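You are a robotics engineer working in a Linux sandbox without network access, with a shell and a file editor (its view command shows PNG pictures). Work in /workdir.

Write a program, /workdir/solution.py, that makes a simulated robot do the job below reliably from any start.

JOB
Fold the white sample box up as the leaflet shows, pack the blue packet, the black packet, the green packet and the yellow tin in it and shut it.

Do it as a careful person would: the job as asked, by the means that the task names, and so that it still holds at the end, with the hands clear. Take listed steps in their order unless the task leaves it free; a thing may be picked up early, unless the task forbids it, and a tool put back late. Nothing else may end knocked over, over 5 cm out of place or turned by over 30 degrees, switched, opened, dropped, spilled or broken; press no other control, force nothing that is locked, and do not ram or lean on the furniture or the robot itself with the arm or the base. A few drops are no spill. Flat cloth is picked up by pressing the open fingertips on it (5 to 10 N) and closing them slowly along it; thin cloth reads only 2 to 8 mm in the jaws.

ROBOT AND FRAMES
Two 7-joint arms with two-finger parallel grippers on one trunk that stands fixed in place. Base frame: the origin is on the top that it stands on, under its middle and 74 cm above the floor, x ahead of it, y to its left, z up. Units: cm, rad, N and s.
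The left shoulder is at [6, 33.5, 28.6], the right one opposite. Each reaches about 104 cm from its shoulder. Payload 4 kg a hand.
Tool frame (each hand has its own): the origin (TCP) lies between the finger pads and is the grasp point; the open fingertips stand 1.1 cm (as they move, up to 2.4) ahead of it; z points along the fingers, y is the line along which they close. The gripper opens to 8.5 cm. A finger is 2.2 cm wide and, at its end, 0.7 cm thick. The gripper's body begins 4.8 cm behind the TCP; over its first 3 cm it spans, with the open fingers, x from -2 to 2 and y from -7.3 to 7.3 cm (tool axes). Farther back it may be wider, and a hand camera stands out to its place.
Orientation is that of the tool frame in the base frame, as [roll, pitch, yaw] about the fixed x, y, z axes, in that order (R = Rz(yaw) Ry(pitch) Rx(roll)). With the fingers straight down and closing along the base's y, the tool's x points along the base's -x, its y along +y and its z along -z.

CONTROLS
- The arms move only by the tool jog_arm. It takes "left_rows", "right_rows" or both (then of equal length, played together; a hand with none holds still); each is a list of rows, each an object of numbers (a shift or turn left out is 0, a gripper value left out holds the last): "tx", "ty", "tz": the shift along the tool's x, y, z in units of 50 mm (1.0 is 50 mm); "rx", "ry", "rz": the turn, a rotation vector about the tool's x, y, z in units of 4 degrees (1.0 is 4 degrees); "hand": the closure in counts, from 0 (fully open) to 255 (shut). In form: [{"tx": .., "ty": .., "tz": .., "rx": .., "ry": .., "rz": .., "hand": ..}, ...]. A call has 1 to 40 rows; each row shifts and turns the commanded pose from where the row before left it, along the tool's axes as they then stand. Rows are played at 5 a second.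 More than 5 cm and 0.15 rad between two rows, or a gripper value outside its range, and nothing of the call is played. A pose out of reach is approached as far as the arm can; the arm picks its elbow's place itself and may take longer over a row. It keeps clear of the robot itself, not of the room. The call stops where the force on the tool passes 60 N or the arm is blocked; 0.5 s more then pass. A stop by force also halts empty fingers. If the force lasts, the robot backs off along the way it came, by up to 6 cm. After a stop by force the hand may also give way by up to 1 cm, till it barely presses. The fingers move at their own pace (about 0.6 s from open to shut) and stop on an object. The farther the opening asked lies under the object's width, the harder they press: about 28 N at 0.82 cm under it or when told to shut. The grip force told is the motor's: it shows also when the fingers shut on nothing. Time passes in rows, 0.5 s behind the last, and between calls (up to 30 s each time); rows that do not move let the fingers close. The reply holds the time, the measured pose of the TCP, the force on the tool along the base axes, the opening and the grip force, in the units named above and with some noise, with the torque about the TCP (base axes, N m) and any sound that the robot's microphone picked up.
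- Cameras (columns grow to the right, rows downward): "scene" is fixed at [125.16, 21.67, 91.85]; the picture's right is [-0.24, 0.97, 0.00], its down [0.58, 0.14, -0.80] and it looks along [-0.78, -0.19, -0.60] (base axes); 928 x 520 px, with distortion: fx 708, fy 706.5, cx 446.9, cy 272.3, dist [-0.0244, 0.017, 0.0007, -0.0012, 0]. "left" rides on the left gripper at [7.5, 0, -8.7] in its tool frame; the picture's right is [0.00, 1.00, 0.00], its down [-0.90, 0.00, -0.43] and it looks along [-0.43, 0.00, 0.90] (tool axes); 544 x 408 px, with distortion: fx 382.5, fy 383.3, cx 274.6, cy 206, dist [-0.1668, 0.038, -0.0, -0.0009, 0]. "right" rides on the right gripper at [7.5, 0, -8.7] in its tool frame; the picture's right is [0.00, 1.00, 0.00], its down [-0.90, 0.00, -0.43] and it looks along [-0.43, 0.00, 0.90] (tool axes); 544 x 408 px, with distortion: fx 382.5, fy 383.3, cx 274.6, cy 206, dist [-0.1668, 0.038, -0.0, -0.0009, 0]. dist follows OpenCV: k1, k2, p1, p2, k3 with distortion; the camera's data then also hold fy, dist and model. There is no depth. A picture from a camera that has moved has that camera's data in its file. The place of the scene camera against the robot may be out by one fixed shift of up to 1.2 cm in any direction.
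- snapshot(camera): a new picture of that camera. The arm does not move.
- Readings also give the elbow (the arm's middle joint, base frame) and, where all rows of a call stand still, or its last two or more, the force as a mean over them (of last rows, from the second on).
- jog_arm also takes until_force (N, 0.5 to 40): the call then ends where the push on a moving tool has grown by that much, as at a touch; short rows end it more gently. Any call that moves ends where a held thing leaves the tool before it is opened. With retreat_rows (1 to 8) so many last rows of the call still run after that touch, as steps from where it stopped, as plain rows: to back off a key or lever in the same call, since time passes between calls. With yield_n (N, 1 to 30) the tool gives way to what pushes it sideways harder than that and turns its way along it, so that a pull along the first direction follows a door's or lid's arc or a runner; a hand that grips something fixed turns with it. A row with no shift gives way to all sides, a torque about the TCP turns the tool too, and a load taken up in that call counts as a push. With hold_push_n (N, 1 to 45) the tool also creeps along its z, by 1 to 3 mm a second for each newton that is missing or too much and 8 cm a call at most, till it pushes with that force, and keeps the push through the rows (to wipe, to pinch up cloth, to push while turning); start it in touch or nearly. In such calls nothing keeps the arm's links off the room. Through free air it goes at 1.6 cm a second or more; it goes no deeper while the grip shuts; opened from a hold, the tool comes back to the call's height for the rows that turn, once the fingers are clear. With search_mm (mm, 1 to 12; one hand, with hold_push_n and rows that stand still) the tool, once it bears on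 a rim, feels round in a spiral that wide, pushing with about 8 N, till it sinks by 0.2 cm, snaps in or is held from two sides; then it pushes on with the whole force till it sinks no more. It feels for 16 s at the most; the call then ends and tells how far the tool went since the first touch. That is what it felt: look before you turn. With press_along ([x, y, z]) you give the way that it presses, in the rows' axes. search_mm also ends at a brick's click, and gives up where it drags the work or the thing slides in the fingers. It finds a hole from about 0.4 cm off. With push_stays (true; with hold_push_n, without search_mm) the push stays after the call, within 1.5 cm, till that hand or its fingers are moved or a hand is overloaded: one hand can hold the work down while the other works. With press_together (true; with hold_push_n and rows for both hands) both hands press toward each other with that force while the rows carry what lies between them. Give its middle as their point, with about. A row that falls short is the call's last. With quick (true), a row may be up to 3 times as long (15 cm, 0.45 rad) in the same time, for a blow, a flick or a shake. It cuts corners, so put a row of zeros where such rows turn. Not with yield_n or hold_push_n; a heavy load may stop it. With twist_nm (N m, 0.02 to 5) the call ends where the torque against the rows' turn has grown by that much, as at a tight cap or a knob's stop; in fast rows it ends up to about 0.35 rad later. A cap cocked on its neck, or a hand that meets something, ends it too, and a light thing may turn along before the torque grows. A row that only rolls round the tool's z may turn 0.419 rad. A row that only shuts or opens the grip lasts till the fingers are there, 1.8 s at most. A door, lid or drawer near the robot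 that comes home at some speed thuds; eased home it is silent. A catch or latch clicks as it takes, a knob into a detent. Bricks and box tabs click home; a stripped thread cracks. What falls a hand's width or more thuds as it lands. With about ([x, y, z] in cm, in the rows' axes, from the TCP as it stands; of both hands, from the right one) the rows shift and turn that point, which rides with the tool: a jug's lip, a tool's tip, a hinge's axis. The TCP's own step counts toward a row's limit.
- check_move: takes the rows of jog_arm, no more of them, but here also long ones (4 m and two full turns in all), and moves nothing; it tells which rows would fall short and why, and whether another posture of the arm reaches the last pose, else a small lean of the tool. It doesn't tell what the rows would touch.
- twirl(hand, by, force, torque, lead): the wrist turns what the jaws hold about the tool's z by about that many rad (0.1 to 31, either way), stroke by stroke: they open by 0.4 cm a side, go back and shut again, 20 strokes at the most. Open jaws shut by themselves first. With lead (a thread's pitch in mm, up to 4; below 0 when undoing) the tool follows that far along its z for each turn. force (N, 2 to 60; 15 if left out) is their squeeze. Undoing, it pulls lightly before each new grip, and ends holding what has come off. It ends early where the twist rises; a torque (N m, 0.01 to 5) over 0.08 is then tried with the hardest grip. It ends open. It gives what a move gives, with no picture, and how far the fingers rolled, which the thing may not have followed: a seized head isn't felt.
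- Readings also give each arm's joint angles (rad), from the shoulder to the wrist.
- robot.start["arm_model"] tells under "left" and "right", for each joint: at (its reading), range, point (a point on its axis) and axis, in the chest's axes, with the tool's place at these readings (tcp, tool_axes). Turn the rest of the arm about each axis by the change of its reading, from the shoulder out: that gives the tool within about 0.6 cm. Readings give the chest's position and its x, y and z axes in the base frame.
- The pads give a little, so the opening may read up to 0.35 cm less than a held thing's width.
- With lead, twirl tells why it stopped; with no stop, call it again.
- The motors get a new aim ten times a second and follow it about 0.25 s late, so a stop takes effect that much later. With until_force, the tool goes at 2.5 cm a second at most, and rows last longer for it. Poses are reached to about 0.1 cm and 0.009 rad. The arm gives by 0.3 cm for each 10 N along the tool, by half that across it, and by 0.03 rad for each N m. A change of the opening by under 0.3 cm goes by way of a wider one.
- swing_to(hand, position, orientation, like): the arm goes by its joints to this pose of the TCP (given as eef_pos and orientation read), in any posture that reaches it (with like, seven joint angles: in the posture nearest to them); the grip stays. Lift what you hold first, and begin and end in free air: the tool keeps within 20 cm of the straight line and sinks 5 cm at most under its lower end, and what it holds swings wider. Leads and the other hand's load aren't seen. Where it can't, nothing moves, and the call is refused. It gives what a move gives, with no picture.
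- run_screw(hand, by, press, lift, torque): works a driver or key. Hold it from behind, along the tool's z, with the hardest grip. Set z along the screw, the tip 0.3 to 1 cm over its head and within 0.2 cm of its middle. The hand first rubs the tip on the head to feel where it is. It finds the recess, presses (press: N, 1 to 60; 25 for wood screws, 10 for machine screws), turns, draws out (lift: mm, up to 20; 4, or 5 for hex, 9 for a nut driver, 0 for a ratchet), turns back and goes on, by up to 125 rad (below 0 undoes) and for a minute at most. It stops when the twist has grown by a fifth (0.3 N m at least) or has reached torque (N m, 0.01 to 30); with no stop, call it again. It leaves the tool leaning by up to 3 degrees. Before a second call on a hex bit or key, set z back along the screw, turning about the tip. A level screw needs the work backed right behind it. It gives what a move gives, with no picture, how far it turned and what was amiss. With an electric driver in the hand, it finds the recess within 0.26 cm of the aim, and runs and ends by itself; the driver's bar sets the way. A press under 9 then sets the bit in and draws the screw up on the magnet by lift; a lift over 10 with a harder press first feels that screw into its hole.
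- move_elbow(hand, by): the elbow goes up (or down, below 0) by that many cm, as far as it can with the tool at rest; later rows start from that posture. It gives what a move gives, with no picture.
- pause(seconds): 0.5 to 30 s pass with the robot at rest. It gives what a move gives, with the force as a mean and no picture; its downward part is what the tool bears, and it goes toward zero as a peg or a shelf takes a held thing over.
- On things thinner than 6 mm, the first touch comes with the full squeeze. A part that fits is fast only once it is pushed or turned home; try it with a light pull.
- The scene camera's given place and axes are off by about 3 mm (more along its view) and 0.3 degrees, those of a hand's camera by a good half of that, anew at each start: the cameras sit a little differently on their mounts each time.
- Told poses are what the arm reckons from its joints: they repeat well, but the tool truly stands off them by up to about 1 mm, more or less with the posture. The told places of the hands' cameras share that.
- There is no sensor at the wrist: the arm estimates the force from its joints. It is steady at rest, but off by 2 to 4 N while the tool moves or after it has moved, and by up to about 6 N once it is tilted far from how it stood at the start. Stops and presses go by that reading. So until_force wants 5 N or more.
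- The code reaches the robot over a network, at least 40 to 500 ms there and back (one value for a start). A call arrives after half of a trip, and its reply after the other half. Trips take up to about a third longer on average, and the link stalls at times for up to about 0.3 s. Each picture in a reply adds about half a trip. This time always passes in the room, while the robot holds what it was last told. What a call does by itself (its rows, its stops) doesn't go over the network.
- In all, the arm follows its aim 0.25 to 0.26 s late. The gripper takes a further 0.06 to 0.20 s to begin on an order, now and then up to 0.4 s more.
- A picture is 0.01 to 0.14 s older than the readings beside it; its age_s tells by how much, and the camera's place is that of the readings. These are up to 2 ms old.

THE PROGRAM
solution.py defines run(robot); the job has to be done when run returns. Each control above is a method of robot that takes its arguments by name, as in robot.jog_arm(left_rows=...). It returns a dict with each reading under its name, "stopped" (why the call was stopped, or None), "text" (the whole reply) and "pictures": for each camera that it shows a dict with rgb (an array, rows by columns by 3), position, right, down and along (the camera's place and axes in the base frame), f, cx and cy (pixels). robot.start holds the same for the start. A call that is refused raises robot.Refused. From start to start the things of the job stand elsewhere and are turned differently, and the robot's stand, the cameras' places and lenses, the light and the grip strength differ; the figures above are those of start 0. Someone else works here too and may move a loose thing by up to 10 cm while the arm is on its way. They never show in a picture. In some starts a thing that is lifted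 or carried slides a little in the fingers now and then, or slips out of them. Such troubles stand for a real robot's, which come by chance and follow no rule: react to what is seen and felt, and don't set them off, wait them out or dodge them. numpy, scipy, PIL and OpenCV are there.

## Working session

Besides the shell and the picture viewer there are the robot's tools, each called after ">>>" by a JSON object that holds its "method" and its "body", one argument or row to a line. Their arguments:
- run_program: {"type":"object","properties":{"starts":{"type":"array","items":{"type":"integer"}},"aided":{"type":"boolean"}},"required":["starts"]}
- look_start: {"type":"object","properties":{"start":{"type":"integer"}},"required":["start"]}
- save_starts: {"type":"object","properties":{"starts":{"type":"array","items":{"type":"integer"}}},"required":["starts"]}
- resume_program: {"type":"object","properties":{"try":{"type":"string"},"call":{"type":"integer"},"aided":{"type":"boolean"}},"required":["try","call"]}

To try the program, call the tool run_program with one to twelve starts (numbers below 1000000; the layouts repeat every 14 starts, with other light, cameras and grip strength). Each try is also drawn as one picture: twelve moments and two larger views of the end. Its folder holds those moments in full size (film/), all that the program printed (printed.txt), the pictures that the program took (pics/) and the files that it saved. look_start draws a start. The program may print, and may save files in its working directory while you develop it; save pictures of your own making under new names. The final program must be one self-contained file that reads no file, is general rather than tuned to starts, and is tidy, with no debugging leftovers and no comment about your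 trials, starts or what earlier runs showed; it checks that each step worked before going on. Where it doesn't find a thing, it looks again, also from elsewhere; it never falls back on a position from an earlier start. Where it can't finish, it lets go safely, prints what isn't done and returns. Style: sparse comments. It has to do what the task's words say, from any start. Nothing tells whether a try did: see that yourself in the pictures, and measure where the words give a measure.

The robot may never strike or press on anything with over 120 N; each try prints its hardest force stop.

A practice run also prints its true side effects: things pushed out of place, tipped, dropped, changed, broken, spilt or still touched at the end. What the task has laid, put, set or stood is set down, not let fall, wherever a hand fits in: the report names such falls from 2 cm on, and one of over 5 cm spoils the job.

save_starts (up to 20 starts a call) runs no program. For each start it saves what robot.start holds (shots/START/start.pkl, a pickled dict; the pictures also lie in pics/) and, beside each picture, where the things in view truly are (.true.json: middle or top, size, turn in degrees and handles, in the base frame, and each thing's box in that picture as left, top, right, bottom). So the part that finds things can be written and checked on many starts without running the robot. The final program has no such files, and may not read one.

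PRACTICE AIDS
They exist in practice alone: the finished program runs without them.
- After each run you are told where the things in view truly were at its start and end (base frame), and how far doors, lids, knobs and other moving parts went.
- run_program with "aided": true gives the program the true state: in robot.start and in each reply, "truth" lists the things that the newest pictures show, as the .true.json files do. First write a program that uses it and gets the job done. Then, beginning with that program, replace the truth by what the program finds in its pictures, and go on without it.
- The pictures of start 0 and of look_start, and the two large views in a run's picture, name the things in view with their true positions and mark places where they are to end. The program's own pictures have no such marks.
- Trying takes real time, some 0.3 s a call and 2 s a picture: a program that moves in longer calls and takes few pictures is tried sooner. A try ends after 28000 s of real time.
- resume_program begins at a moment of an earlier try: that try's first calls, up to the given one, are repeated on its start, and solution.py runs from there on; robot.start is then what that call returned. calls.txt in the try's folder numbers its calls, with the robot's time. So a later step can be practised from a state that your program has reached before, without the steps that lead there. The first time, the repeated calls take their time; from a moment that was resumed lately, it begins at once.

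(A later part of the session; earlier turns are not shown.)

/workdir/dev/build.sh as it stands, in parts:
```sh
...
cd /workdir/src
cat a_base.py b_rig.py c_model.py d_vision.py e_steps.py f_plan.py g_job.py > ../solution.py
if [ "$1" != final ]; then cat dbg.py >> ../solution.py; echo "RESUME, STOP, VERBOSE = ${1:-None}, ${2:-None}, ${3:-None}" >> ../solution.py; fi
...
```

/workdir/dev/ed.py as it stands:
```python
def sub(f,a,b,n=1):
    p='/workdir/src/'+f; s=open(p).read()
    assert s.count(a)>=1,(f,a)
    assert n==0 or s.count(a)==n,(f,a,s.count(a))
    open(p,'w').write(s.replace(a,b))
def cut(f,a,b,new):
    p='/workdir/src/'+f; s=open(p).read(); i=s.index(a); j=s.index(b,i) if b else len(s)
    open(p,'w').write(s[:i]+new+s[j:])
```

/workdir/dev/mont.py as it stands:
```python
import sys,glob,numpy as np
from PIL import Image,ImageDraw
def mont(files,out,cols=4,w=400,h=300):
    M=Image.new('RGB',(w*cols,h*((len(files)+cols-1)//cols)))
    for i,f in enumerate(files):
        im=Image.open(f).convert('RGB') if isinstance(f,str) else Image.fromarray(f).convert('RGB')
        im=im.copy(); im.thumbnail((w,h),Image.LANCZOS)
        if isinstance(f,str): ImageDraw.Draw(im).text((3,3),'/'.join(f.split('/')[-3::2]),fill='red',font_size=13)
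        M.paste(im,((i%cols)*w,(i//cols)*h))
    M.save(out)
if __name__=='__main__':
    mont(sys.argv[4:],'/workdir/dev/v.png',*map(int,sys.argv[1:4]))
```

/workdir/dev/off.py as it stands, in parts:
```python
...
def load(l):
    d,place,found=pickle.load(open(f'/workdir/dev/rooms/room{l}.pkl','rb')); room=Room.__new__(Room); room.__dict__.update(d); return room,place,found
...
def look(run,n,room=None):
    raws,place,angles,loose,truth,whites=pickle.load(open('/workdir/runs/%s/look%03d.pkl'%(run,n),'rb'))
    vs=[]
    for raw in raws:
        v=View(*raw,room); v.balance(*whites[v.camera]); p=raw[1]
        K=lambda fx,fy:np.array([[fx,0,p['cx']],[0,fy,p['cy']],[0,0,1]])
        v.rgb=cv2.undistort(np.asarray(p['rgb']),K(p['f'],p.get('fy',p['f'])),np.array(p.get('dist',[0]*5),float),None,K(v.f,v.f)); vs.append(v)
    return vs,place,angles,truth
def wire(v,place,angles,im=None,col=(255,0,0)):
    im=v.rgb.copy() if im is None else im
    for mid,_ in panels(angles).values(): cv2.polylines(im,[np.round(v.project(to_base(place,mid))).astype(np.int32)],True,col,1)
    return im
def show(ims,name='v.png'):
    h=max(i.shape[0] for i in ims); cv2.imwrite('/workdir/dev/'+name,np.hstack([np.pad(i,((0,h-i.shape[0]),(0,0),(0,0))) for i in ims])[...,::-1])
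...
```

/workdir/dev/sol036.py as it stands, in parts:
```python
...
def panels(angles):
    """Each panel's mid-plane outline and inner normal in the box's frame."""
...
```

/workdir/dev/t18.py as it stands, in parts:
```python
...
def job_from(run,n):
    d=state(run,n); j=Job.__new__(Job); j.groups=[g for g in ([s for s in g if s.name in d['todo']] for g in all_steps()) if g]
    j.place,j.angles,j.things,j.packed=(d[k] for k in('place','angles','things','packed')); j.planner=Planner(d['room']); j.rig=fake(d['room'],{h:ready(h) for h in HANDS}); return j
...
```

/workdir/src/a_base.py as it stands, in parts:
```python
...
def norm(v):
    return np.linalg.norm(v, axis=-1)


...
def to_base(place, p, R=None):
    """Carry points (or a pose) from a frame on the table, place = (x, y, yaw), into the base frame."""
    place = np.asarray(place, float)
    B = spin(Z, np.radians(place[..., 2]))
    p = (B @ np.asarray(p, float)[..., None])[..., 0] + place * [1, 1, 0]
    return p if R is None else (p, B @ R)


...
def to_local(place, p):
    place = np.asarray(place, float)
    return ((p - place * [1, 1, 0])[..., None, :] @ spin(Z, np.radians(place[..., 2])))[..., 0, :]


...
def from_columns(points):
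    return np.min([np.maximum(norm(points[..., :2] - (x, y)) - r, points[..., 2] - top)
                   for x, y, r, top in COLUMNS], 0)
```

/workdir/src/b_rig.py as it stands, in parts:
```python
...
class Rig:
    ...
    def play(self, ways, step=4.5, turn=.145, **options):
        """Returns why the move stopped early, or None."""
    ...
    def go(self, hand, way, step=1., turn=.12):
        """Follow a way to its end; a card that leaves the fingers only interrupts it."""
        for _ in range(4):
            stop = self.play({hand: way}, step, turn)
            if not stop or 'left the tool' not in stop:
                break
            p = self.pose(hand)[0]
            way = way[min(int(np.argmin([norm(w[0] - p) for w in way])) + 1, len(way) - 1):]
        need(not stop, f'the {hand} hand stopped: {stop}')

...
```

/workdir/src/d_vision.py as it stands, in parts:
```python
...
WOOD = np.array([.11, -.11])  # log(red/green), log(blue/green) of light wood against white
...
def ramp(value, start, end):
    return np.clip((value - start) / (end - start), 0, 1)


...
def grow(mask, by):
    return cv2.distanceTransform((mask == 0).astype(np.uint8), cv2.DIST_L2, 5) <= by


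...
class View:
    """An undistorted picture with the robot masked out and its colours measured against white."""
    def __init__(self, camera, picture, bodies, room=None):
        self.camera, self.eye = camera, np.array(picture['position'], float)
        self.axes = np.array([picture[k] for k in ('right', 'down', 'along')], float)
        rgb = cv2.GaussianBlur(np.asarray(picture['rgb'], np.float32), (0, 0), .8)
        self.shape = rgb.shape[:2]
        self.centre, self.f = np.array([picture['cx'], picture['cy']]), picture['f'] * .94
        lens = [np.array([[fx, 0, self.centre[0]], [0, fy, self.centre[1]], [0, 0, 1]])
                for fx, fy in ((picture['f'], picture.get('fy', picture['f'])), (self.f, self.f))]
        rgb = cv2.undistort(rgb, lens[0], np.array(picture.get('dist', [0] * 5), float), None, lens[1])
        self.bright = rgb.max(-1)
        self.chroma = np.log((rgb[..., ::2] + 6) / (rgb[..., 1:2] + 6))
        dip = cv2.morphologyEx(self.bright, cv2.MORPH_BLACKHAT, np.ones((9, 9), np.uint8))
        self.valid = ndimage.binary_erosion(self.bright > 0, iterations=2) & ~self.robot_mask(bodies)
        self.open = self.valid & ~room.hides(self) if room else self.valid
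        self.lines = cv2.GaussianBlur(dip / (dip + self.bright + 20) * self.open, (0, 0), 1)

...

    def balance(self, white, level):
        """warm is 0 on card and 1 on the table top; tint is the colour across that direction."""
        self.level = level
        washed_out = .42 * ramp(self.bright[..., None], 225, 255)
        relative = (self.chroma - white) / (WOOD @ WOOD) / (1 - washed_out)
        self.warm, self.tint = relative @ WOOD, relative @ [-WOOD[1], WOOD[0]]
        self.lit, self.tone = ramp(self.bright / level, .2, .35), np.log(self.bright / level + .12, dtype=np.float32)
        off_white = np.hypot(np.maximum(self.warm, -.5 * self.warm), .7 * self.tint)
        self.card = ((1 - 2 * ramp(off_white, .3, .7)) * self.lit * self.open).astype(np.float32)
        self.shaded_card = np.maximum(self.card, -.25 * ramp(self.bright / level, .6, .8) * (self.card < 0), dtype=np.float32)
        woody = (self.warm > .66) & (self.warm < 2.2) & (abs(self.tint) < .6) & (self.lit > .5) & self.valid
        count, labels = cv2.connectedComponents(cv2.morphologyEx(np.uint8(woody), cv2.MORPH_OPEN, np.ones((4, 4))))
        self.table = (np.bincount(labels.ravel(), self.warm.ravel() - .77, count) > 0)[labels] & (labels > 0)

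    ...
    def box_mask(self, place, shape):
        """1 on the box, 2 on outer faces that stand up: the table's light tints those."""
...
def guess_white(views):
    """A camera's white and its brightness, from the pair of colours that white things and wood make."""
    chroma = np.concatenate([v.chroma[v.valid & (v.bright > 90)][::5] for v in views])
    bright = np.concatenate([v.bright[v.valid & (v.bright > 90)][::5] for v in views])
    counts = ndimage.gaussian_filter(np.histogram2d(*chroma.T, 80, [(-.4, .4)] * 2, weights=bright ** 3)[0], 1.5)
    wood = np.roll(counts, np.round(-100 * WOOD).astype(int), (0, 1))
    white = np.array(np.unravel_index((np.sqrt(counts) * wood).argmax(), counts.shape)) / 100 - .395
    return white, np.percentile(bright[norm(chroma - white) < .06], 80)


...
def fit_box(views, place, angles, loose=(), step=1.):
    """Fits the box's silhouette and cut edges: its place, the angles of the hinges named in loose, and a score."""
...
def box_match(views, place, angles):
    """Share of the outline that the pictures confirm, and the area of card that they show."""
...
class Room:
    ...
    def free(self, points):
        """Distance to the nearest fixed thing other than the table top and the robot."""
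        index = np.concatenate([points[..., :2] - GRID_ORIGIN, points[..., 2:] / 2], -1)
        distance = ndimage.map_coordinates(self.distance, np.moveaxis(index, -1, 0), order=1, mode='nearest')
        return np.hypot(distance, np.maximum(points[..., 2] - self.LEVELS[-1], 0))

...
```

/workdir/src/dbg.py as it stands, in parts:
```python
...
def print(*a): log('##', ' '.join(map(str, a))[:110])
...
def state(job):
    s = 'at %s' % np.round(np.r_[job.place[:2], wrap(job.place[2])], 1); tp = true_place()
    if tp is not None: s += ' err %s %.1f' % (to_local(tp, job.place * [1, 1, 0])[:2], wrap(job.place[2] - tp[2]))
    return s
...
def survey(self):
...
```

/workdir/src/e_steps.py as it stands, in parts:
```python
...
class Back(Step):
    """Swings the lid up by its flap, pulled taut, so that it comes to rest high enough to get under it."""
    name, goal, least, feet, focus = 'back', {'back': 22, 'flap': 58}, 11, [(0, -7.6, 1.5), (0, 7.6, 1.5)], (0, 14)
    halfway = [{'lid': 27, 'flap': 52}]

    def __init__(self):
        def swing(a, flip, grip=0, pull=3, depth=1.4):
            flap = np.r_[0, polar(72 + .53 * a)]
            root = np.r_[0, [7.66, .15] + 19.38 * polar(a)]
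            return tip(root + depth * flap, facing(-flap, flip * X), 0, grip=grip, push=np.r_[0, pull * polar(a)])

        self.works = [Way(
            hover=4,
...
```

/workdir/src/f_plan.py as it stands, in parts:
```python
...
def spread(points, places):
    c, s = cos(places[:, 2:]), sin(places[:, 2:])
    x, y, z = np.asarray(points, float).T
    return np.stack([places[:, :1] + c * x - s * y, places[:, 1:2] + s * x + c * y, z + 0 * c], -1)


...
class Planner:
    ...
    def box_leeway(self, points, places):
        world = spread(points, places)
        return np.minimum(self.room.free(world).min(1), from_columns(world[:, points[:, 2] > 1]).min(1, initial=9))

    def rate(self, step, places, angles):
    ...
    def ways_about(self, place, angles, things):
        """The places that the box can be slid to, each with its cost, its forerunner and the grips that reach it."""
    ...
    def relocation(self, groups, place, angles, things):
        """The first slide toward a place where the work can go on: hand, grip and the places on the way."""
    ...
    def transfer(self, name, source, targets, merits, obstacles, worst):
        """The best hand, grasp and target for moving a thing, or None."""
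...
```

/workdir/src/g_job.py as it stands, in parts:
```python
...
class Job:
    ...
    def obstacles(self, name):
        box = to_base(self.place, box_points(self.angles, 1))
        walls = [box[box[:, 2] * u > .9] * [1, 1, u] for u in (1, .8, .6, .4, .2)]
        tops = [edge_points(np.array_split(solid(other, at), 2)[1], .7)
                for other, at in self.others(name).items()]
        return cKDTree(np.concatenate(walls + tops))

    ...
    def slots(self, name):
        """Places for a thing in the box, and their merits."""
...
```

```bash
cd /workdir/runs; cat 051_start116/log.txt | cut -c1-200; cat 051_start116/printed.txt | tail -20; tail -5 051_start116/calls.txt; ls 051_start116; echo; cat ../dev/o1.txt | cut -c1-170; pgrep -af t4.py; free -m
```

```text
[34 76s 191r] survey at [ 23.6 -28.4  43.3] err [ 0.08 -0.16] 0.3 blu [ 44 -49 115] bla [ 36 -51 137] gre [ 45 -19  73] yel [ 25 -57   0]
[34 76s 197r] SLIDE left [0. 3. 3.] 0.0 to [ 21.6 -30.4  43.3] 2
[45 105s 234r] FOLD s+ left 0 21
   settle 0.15 bears 0.89
   look at [ 22.  -30.1  43.3] err [ 0.06 -0.02] -0.7 m1.00 n1 s+=93 | rbe=-14 rfe=-14 rs=86
61 147.2 s jog_arm
62 148.6 s jog_arm
63 153.9 s jog_arm
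64 157.7 s jog_arm
65 157.7 s snapshot
calls.txt
film
film.png
log.txt
look027.pkl
look045.pkl
look065.pkl
pics
printed.txt
solution.py
state034.pkl
state045.pkl
state065.pkl
survey.pkl

0 s-L0.8 
   MOVE [ 46   6 115] n=16 grips=1 31s hit=['blu', 'gre', 'yel']: s+L1.7!bla e--L2.3 e+-L2.3 e-+R1.8 e++L1.8 innL2.4 froL1.2 flaL2.4 w-R1.6 
   MOVE [ 40  16 175] n=9 grips=1 8s hit=['bla']: w+L2.4 bluL2.5 blaL2.5 greL2.5 yelL2.5 bacR2.5 lidR2.5
1 s-R2.4 
   MOVE [27 -6 80] n=14 grips=1 10s hit=[]: s+L1.6 e+-R2.5 e--R2.2 
   MOVE [ 25 -16  10] n=8 grips=1 12s hit=['blu']: e-+L2.4 e++L2.4 
   MOVE [21 -4 30] n=7 grips=1 7s hit=['gre']: innL2.3 
   MOVE [21 -4 50] n=3 grips=1 8s hit=[]: froL1.3 
   MOVE [ 15 -20 -20] n=11 grips=1 23s hit=[]: flaR2.2 w+L1.9 
   MOVE [ 15 -20 -30] n=2 grips=1 21s hit=[]: w-R1.3 bluL2.4 blaL2.5 greL2.5 yelL2.5 
   MOVE [ 19 -14 -80] n=6 grips=1 32s hit=[]: bacR2.5 
   MOVE [23 36 10] n=26 grips=1 27s hit=[]: lidL1.7
4 
   MOVE [ 21 -32  43] n=3 grips=1 9s hit=[]: s+L2.3 
   MOVE [ 41 -32  73] n=11 grips=1 30s hit=['blu', 'gre']: s-R1.7 e+-R2.3 e--R2.3 
   MOVE [  41  -36 -137] n=16 grips=1 15s hit=['bla']: e++R2.5 e-+R2.4 innL2.5 
   MOVE [ 41 -30  93] n=14 grips=1 6s hit=[]: froR2.3 w+L1.8 
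   MOVE [  19  -20 -117] n=20 grips=2 14s hit=[]: flaR2.4 w-L1.7 bluL2.5 blaL2.5 greL2.5 yelL2.5 bacR2.5 
   MOVE [  31  -30 -137] n=7 grips=1 9s hit=[]: lidR2.5
               total        used        free      shared  buff/cache   available
Mem:            3984         310        3732          13         131        3674
Swap:              0           0           0
```

```bash
cd /workdir/dev; dmesg 2>/dev/null | tail -3; cat /sys/fs/cgroup/memory.events 2>/dev/null; cat > t20.py <<'E'
exec(open('t18.py').read().split("if __name__")[0])
import resource,tracemalloc
j=job_from(sys.argv[1],int(sys.argv[2])); t=time.time(); print(resource.getrusage(0).ru_maxrss/1e3)
r=j.planner.ways_about(*j.box,j.things); print(len(r[0]),time.time()-t,resource.getrusage(0).ru_maxrss/1e3)
path,held,opt=j.planner.relocation(j.groups,*j.box,j.things); print(path[-1],time.time()-t,resource.getrusage(0).ru_maxrss/1e3)
E
python3 t20.py 051_start116 65; python3 t20.py 049_start13 $(grep -m1 SLIDE ../runs/049_start13/log.txt | cut -c2-4)
```

```text
98.384
6085 3.9132261276245117 535.468
[ 41.98 -26.09  83.35] 14.89557933807373 552.944
98.216
10242 5.755255699157715 722.672
[ 54.17  -4.69 176.88] 33.43562412261963 766.996
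```

```bash
cd /workdir/runs; awk '/FOLD inner/{p=1} p' 051_start117/log.txt | cut -c1-210 | head -24; sed -n '298,322p' 051_start117/calls.txt | tr '\n' ';'; echo;  awk '/FOLD inner/{p=1} p' 051_start123/log.txt | cut -c1-210 | head -12; sed -n '176,204p' 051_start123/calls.txt | tr '\n' ';'; echo; grep -A3 "FOLD front" 051_start124/log.txt | cut -c1-200
```

```text
[263 841s 1072r] FOLD inner left 0 0
   settle 0.00 bears 0.78
   look at [  43.2  -36.  -136.6] err [-0.01  0.12] 0.4 m0.98 n1 inner=18 | iw=13 wt=6
[279 886s 1118r] SLIDE right [-9.  0.  5.] 0.0 to [ 47.2 -32.  173.4] 6
[289 918s 1148r] SLIDE right [-9.  0.  5.] 0.0 to [ 41.1 -33.7  93.1] 10
[298 949s 1170r] FOLD front right 1 2
     >> 320 jog_arm stopped in row 10 (right hand): the force on the tool passed its limit at 65 N (the readings are from after the stop)
## Setback: the right hand stopped: stopped in row 10 (right hand): the force on the tool passed its limit at 65 
   look at [ 36.1 -35.4  85.4] err [-0.02 -0.02] 0.4 m0.98 n2 front=51 | fw=50 iw=47 l=1 wt=52
[332 1054s 1275r] FOLD front right 1 2
[332 1054s 1275r] PARK black packet left db0.5 [ 12. -22.  60.] -> [ 44. -16.  30.] err [ 0.9 -0.3]
   found black packet [ 11. -22.  39.] err [ 0.  -0.2]
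[336 1071s 1288r] FOLD front right 1 2
[336 1071s 1289r] PARK black packet left db0.5 [ 11. -22.  39.] -> [ 44. -16.  30.] err [ 0.  -0.2]
## Setback: the black packet slipped out
   look at [ 35.2 -34.4  85. ] err [0.01 0.  ] 0.0 m0.96 n2 front=51 | bw=2 fw=50 iw=47 l=1 rlwng=1 wt=52
[350 1110s 1316r] FOLD front right 1 2
     >> 372 jog_arm stopped in row 12 (right hand): the force on the tool passed its limit at 65 N (the readings are from after the stop)
## Setback: the right hand stopped: stopped in row 12 (right hand): the force on the tool passed its limit at 65 
   look at [ 37.2 -34.1  83.8] err [0.09 0.19] -0.2 m0.95 n2 front=51 | bw=3 fw=52 iw=48 l=1 rlwng=1 wt=53
[384 1210s 1398r] FOLD front right 1 2
     >> 402 jog_arm stopped in row 10 (right hand): the force on the tool passed its limit at 68 N (the readings are from after the stop)
## Setback: the right hand stopped: stopped in row 10 (right hand): the force on the tool passed its limit at 68 
   look at [ 38.6 -34.   84.7] err [0.12 0.31] 0.7 m0.96 n2 front=52 | bw=3 fw=52 iw=48 l=1 rlwng=1 wt=53
298 949.2 s snapshot;299 953.5 s jog_arm;300 963.6 s jog_arm;301 965.7 s jog_arm;302 969.5 s jog_arm;303 969.7 s snapshot;304 970.9 s jog_arm;305 974.6 s jog_arm;306 975.5 s jog_arm;307 978.5 s jog_arm;308 981.2 s jog_arm;309 982.5 s jog_arm;310 986.4 s jog_arm;311 990.9 s jog_arm;312 993.6 s pause;313 998.7 s jog_arm;314 999.7 s jog_arm;315 1001.0 s jog_arm;316 1006.5 s jog_arm;317 1009.3 s jog_arm;318 1011.8 s jog_arm;319 1014.3 s jog_arm;320 1016.9 s jog_arm;321 1018.1 s pause;322 1019.7 s jog_arm;
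[161 463s 598r] FOLD inner left 0 5
   settle 0.22 bears 0.96
   look at [ 22.8 -11.1  57.6] err [-0.04  0.31] -0.4 m0.99 n1 inner=9 | iw=14 wt=6
[176 500s 634r] FOLD front right 0 0
## Setback: the right hand stopped: stopped in row 2 (right hand): the held thing left the tool; the commanded po
     >> 203 jog_arm heard: thud
   look at [ 33.2 -23.1  69.6] err [0.93 1.06] 3.6 m0.86 n2 front=77 | bw=-2 iw=38 llwng=1 l=9 lf=1 wt=6
[208 588s 747r] SLIDE left [-9.  0.  5.] 0.0 to [ 27.2 -23.1  49.6] 4
   look at [ 27.9 -23.7  48.9] err [-0.1 -0.5] -1.1 m0.78 n3 | 
[221 635s 796r] FOLD front right 0 1
   look at [ 28.6 -23.7  50.8] err [ 0.3 -1. ] 0.8 m0.77 n3 | 
   hover False at [ 28.6 -23.7  50.8] err [ 0.3 -1. ] 0.8
176 499.7 s snapshot;177 507.3 s jog_arm;178 515.1 s jog_arm;179 517.0 s move_elbow;180 517.1 s snapshot;181 518.4 s jog_arm;182 521.8 s jog_arm;183 522.7 s jog_arm;184 525.5 s jog_arm;185 527.4 s jog_arm;186 528.6 s jog_arm;187 532.6 s jog_arm;188 537.0 s jog_arm;189 539.7 s pause;190 544.7 s jog_arm;191 545.6 s jog_arm;192 546.8 s jog_arm;193 552.3 s jog_arm;194 554.5 s jog_arm;195 555.7 s jog_arm;196 556.9 s jog_arm;197 558.1 s jog_arm;198 559.3 s pause;199 560.8 s jog_arm;200 562.2 s jog_arm;201 563.8 s jog_arm;202 565.4 s jog_arm;203 571.7 s jog_arm;204 579.6 s jog_arm;
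[238 718s 929r] FOLD front left 1 2
     >> 261 jog_arm heard: click, click
   look at [ 31.8  -1.1 114. ] err [ 0.03 -0.1 ] 0.0 m1.00 n1 front=89 | fw=90 iw=95 wt=84
[268 812s 1026r] SLIDE right [-9.  0.  5.] 0.0 to [  23.8    2.9 -106. ] 16
```

```bash
cd /workdir/runs; tail -8 051_start112/log.txt | cut -c1-200; ls 051_start112/look* | sed 's/.*look//' | tr '\n' ' '; cd ../dev; python3 - <<'E'
exec(open('off.py').read())
import glob
ims=[]
fs=[int(f[-7:-4]) for f in sorted(glob.glob('/workdir/runs/051_start112/look*.pkl'))]
def first(n): return min(f for f in fs if f>n)
for n in (first(129),first(351),fs[-1]):
    vs,pl,ang,tr=look('051_start112',n); v=vs[0]
    im=wire(v,pl,ang); cv2.putText(im,str(n),(5,20),0,.7,(255,255,0),2)
    c=np.dstack([np.uint8(127+127*v.card)]*3)
    ims.append(cv2.resize(np.vstack([im,c]),None,fx=.85,fy=.85))
show(ims)
E
```

```text
[462 1324s 1516r] PACK yellow tin right db0.0 [12. 14.  0.] -> [ 39.   4. 397.] err [0.  0.1]
[474 1351s 1552r] SLIDE left [-9.  0.  5.] 0.0 to [ 45.    9.  166.8] 5
[484 1384s 1582r] FOLD back right 0 0
   look at [ 45.2   9.1 166.5] err [-0.09 -0.24] -0.5 m0.98 n1 back=19 | bw=24 fw=90 iw=99 llwng=96 lf=58 rlwng=95 wt=78
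[500 1422s 1639r] FOLD lid right 0 0
   look at [ 44.9   8.9 168.4] err [0.2  0.13] 1.4 m0.91 n3 lid=90 | bw=87 fw=90 iw=103 llwng=96 l=86 lf=92 rlwng=95 wt=76
## The box is folded, packed and shut.
END 1751r bw=87 fw=90 iw=103 lbe=89 lfe=90 llwng=96 ls=89 l=86 lf=92 rbe=89 rfe=90 rlwng=95 rs=89 wt=76
026.pkl 051.pkl 071.pkl 094.pkl 112.pkl 129.pkl 148.pkl 154.pkl 174.pkl 180.pkl 199.pkl 207.pkl 223.pkl 243.pkl 259.pkl 275.pkl 285.pkl 312.pkl 331.pkl 351.pkl 371.pkl 377.pkl 386.pkl 403.pkl 409.pkl 427.pkl 438.pkl 449.pkl 462.pkl 474.pkl 484.pkl 500.pkl 535.pkl 
```

View /workdir/dev/v.png

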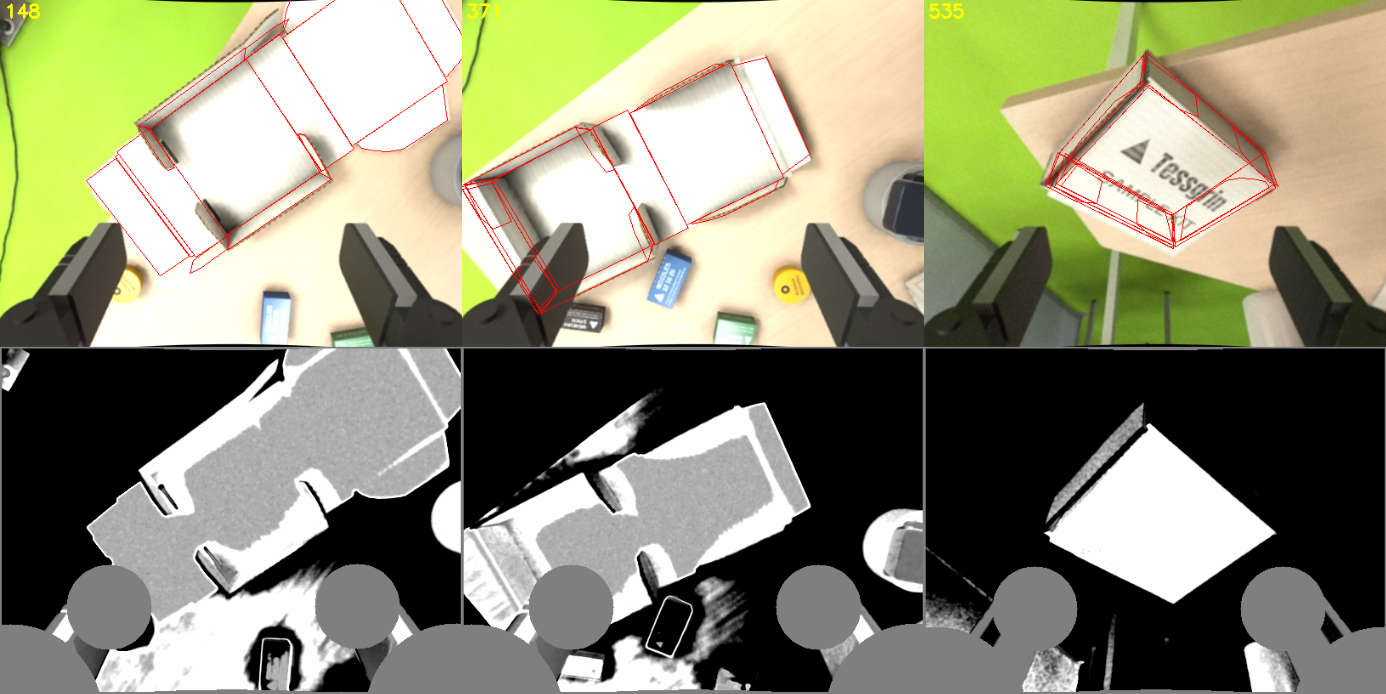

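```bash
cd /workdir/dev; cat > t21.py <<'E'
exec(open('t18.py').read().split("if __name__")[0])
run='051_start112'
for n in (438,474,484,500):
    d=state(run,n); vs,pl,ang,tr=look(run,n); t=tr['inside']; tp=np.r_[(np.array(t['top'])-to_base((0,0,t['yaw']),(0,.17,0)))[:2],t['yaw']]
    print(n,d['packed'].get('blue packet'),to_local(tp,np.array(tr['blue packet']['centre'])))
j=job_from(run,427); h,g,t=j.planner.transfer('blue packet',j.things['blue packet'],*j.slots('blue packet'),j.obstacles('blue packet'),2.6); print(to_local(j.place,t*[1,1,0]))
vs,pl,ang,tr=look(run,535,d['room'])
for b,l in ((90,90),(90,87),(90,84),(90,81),(90,78),(88,92),(87,86)):
    f=fit_box(vs,pl,{**ang,'back':b,'lid':l}); print(b,l,f[0],'%.1f'%f[2],'%.2f'%box_match(vs,*f[:2])[0])
print(d['whites'])
for n in (148,371,535):
  vs,pl,ang,tr=look(run,n); v=vs[0]; m=v.box_mask(pl,panels(ang))>0; rgb=cv2.GaussianBlur(v.rgb.astype(np.float32),(0,0),.8)
  for nm,mask in (('card',ndimage.binary_erosion(m,iterations=6)&v.valid),('table',~grow(m,8)&v.valid&(rgb[...,2]>.8*rgb[...,1])&(rgb[...,0]>rgb[...,1]*.99))):
    g=rgb[...,1]
    print(n,v.camera,nm,[ (np.median(rgb[mask&(g>a)&(g<=b)],0).round().astype(int).tolist()) for a,b in ((120,160),(160,200),(200,220),(220,235),(235,243),(243,249),(249,256)) if (mask&(g>a)&(g<=b)).sum()>100])
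E
python3 t21.py
```

```text
438 [ -4.02  -3.09 270.38] [-4.03 -3.18  1.3 ]
474 [ -4.02  -3.09 270.38] [-4.09 -3.26  1.3 ]
484 [ -4.02  -3.09 270.38] [-4.14 -3.25  1.3 ]
500 [ -4.02  -3.09 270.38] [-4.14 -3.25  1.3 ]
[-3.2 -2.4  0. ]
90 90 [ 44.91   8.89 168.37] 533.1 0.91
90 87 [ 44.91   8.89 168.56] 537.0 0.92
90 84 [ 44.97   8.87 168.19] 549.9 0.95
90 81 [ 45.1    8.85 164.25] 546.3 0.94
90 78 [ 45.16   8.71 166.12] 527.7 0.91
88 92 [ 44.99   8.93 168.  ] 536.1 0.91
87 86 [ 45.08   8.98 166.87] 555.9 0.95
{'left': (array([ 0.01, -0.07]), np.float32(254.87277)), 'right': (array([ 0.02, -0.08]), np.float32(240.06084)), 'scene': (array([ 0.07, -0.11]), np.float32(238.99803))}
148 left card [[149, 143, 126], [186, 180, 164], [214, 210, 193], [232, 228, 210], [243, 239, 221], [250, 246, 228], [255, 255, 255]]
148 left table [[141, 136, 120], [192, 175, 157], [239, 211, 176], [254, 230, 194], [255, 239, 201], [255, 245, 206], [255, 255, 238]]
371 left card [[150, 146, 130], [183, 177, 159], [214, 210, 194], [232, 227, 210], [243, 239, 222], [249, 246, 229], [255, 255, 255]]
371 left table [[155, 147, 131], [200, 182, 156], [243, 213, 176], [254, 229, 191], [255, 239, 200], [255, 246, 206], [255, 255, 222]]
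535 right card [[139, 127, 108], [190, 183, 165], [215, 207, 187], [235, 228, 208], [244, 239, 222], [250, 247, 231], [253, 252, 238]]
535 right table [[171, 152, 126], [211, 181, 147], [239, 210, 174], [249, 226, 189]]
```

```bash
cd /workdir/dev; cp ../src/d_vision.py d_vision_051.py; cd ../src; python3 - <<'E'
exec(open('../dev/ed.py').read())
sub('d_vision.py', """        self.bright = rgb.max(-1)
""", """        self.bright, self.median, self.burnt = rgb.max(-1), np.median(rgb, -1), rgb > 250
""")
sub('d_vision.py', """    def balance(self, white, level):""", '''    def against(self, white):
        """Colours less white. Burnt-out pixels are taken for card or wood, by their other channels or their neighbours."""
        relative, burnt = self.chroma - white, self.burnt.sum(-1)
        relative = np.where(self.burnt[..., ::2], np.maximum(relative, np.minimum(-relative[..., ::-1], .15)), relative)
        relative -= self.burnt[..., 1:2] * np.clip(relative.mean(-1, keepdims=True), 0, .1)
        pale = norm(relative) < .25
        doubtful, known = (burnt == 2) & pale, (burnt < 2) & (self.median > 232) & pale
        if doubtful.any() and known.any():
            smooth = cv2.blur(relative * known[..., None], (9, 9)) / (cv2.blur(known * 1., (9, 9))[..., None] + 1e-6)
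            nearest = ndimage.distance_transform_edt(~known, return_distances=False, return_indices=True)
            relative[doubtful] = smooth[tuple(nearest[:, doubtful])]
        return relative * (burnt < 3)[..., None]

    def balance(self, white, level):''')
sub('d_vision.py', """        washed_out = .42 * ramp(self.bright[..., None], 225, 255)
        relative = (self.chroma - white) / (WOOD @ WOOD) / (1 - washed_out)
""", """        relative = np.float32(self.against(white) / (WOOD @ WOOD))
""")
sub('d_vision.py', """    chroma = np.concatenate([v.chroma[v.valid & (v.bright > 90)][::5] for v in views])
    bright = np.concatenate([v.bright[v.valid & (v.bright > 90)][::5] for v in views])
""", """    usable = [v.valid & (v.bright > 90) & (v.bright < 250) for v in views]
    chroma = np.concatenate([v.chroma[mask][::5] for v, mask in zip(views, usable)])
    bright = np.concatenate([v.bright[mask][::5] for v, mask in zip(views, usable)])
""")
sub('f_plan.py', """        world = spread(points, places)
        return np.minimum(self.room.free(world).min(1), from_columns(world[:, points[:, 2] > 1]).min(1, initial=9))
""", """        parts = (spread(points, some) for some in np.array_split(places, len(places) // 2000 + 1))
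        return np.concatenate([np.minimum(self.room.free(world).min(1), from_columns(world[:, points[:, 2] > 1]).min(1, initial=9))
                               for world in parts])
""")
sub('b_rig.py', """        for _ in range(4):
            stop = self.play({hand: way}, step, turn)""", """        for _ in range(20):
            stop = self.play({hand: way}, step, turn)""")
sub('e_steps.py', """, 11, [(0, -7.6, 1.5), (0, 7.6, 1.5)], (0, 14)
    halfway = [{'lid': 27, 'flap': 52}]
""", """, 10, [(0, -7.6, 1.5), (0, 7.6, 1.5)], (0, 14)
""")
E
cd ../dev; python3 t20.py 051_start116 65; cat > t22.py <<'E'
exec(open('off.py').read())
import glob
for r in sorted(glob.glob('/workdir/runs/04[349]_*/survey.pkl')+glob.glob('/workdir/runs/051_*/survey.pkl')):
    raws,pl,th,wh=pickle.load(open(r,'rb')); vs=[View(*x) for x in raws]
    print(r.split('/')[3],end=' ')
    for c in ('left','right','scene'):
        w,l=guess_white([v for v in vs if v.camera==c]); print(c[0],w-wh[c][0],'%d/%d'%(l,wh[c][1]),'%.2f'%np.mean([v.burnt.any(-1).mean() for v in vs if v.camera==c]),end=' ')
    print()
E
python3 t22.py
```

```text
97.932
6085 3.202399730682373 188.112
[ 41.98 -26.09  83.35] 13.069660425186157 190.664
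043_start0 l [0. 0.] 216/216 0.00 r [0. 0.] 227/228 0.00 s [0. 0.] 203/213 0.04 
043_start1 l [0. 0.] 229/229 0.00 r [0. 0.] 199/200 0.00 s [0. 0.] 183/183 0.00 
043_start3 l [0. 0.] 188/189 0.00 r [0. 0.] 181/181 0.00 s [0. 0.] 230/230 0.00 
043_start5 l [0. 0.] 210/203 0.02 r [0. 0.] 196/198 0.00 s [0. 0.] 194/194 0.00 
043_start6 l [0. 0.] 189/191 0.00 r [0. 0.] 180/180 0.00 s [0. 0.] 204/204 0.00 
043_start8 l [0. 0.] 226/228 0.01 r [0. 0.] 220/220 0.00 s [0. 0.] 225/225 0.00 
044_start11 l [0. 0.] 200/199 0.00 r [0. 0.] 202/205 0.00 s [ 0.   -0.01] 231/237 0.01 
044_start12 l [0. 0.] 224/224 0.00 r [0. 0.] 204/204 0.00 s [0. 0.] 194/194 0.00 
044_start4 l [-0.01  0.02] 218/206 0.01 r [0. 0.] 242/251 0.10 s [0. 0.] 218/233 0.03 
044_start5 l [0. 0.] 213/203 0.02 r [0. 0.] 195/196 0.00 s [0. 0.] 194/194 0.00 
044_start9 l [0. 0.] 211/208 0.00 r [0.   0.01] 220/218 0.00 s [0. 0.] 220/220 0.00 
049_start10 l [0. 0.] 196/196 0.00 r [0. 0.] 191/196 0.00 s [0. 0.] 197/197 0.00 
049_start11 l [0. 0.] 200/199 0.00 r [0. 0.] 202/205 0.00 s [ 0.   -0.01] 230/237 0.01 
049_start12 l [0. 0.] 224/223 0.00 r [0. 0.] 203/204 0.00 s [0. 0.] 194/194 0.00 
049_start13 l [0. 0.] 178/184 0.00 r [0. 0.] 188/188 0.00 s [0. 0.] 198/198 0.00 
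049_start7 l [0. 0.] 197/195 0.00 r [0. 0.] 218/220 0.01 s [0. 0.] 225/225 0.00 
049_start9 l [0. 0.] 211/208 0.00 r [0. 0.] 219/218 0.00 s [0. 0.] 220/220 0.00 
051_start11 l [0. 0.] 200/199 0.00 r [0. 0.] 198/202 0.00 s [ 0.   -0.01] 230/237 0.01 
051_start112 l [ 0.01 -0.01] 239/254 0.51 r [0. 0.] 239/240 0.02 s [0. 0.] 229/238 0.04 
051_start113 l [0. 0.] 229/230 0.01 r [0. 0.] 218/221 0.00 s [0. 0.] 206/206 0.00 
051_start116 l [0. 0.] 201/171 0.00 r [0. 0.] 208/208 0.00 s [0. 0.] 187/187 0.00 
051_start117 l [0. 0.] 179/179 0.00 r [0. 0.] 172/178 0.00 s [0. 0.] 171/171 0.00 
051_start12 l [0. 0.] 224/224 0.00 r [0. 0.] 204/204 0.00 s [0. 0.] 194/194 0.00 
051_start120 l [0.   0.01] 181/179 0.00 r [0. 0.] 197/197 0.00 s [0. 0.] 184/184 0.00 
051_start122 l [0. 0.] 221/199 0.00 r [0. 0.] 232/233 0.01 s [0. 0.] 171/171 0.00 
051_start123 l [0. 0.] 205/206 0.00 r [0. 0.] 188/190 0.00 s [0. 0.] 169/169 0.00 
051_start124 l [0. 0.] 192/196 0.00 r [0. 0.] 208/208 0.00 s [0. 0.] 164/164 0.00 
```

```bash
cd /workdir; ls; wc -l src/*.py; cat dev/build.sh; ls runs | tail -20
```

```text
dev
pics
runs
shots
solution.py
src
start0
   167 src/a_base.py
   281 src/b_rig.py
    87 src/c_model.py
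   366 src/d_vision.py
   115 src/dbg.py
   386 src/e_steps.py
   207 src/f_plan.py
   448 src/g_job.py
  2057 total
# build.sh [final | RESUME STOP]
cd /workdir/src
cat a_base.py b_rig.py c_model.py d_vision.py e_steps.py f_plan.py g_job.py > ../solution.py
if [ "$1" != final ]; then cat dbg.py >> ../solution.py; echo "RESUME, STOP, VERBOSE = ${1:-None}, ${2:-None}, ${3:-None}" >> ../solution.py; fi
python3 -m py_compile ../solution.py; rm -rf ../__pycache__
046_start4
047_start4
048_start4
049_start10
049_start11
049_start12
049_start13
049_start7
049_start9
050_start7
051_start11
051_start112
051_start113
051_start116
051_start117
051_start12
051_start120
051_start122
051_start123
051_start124
```

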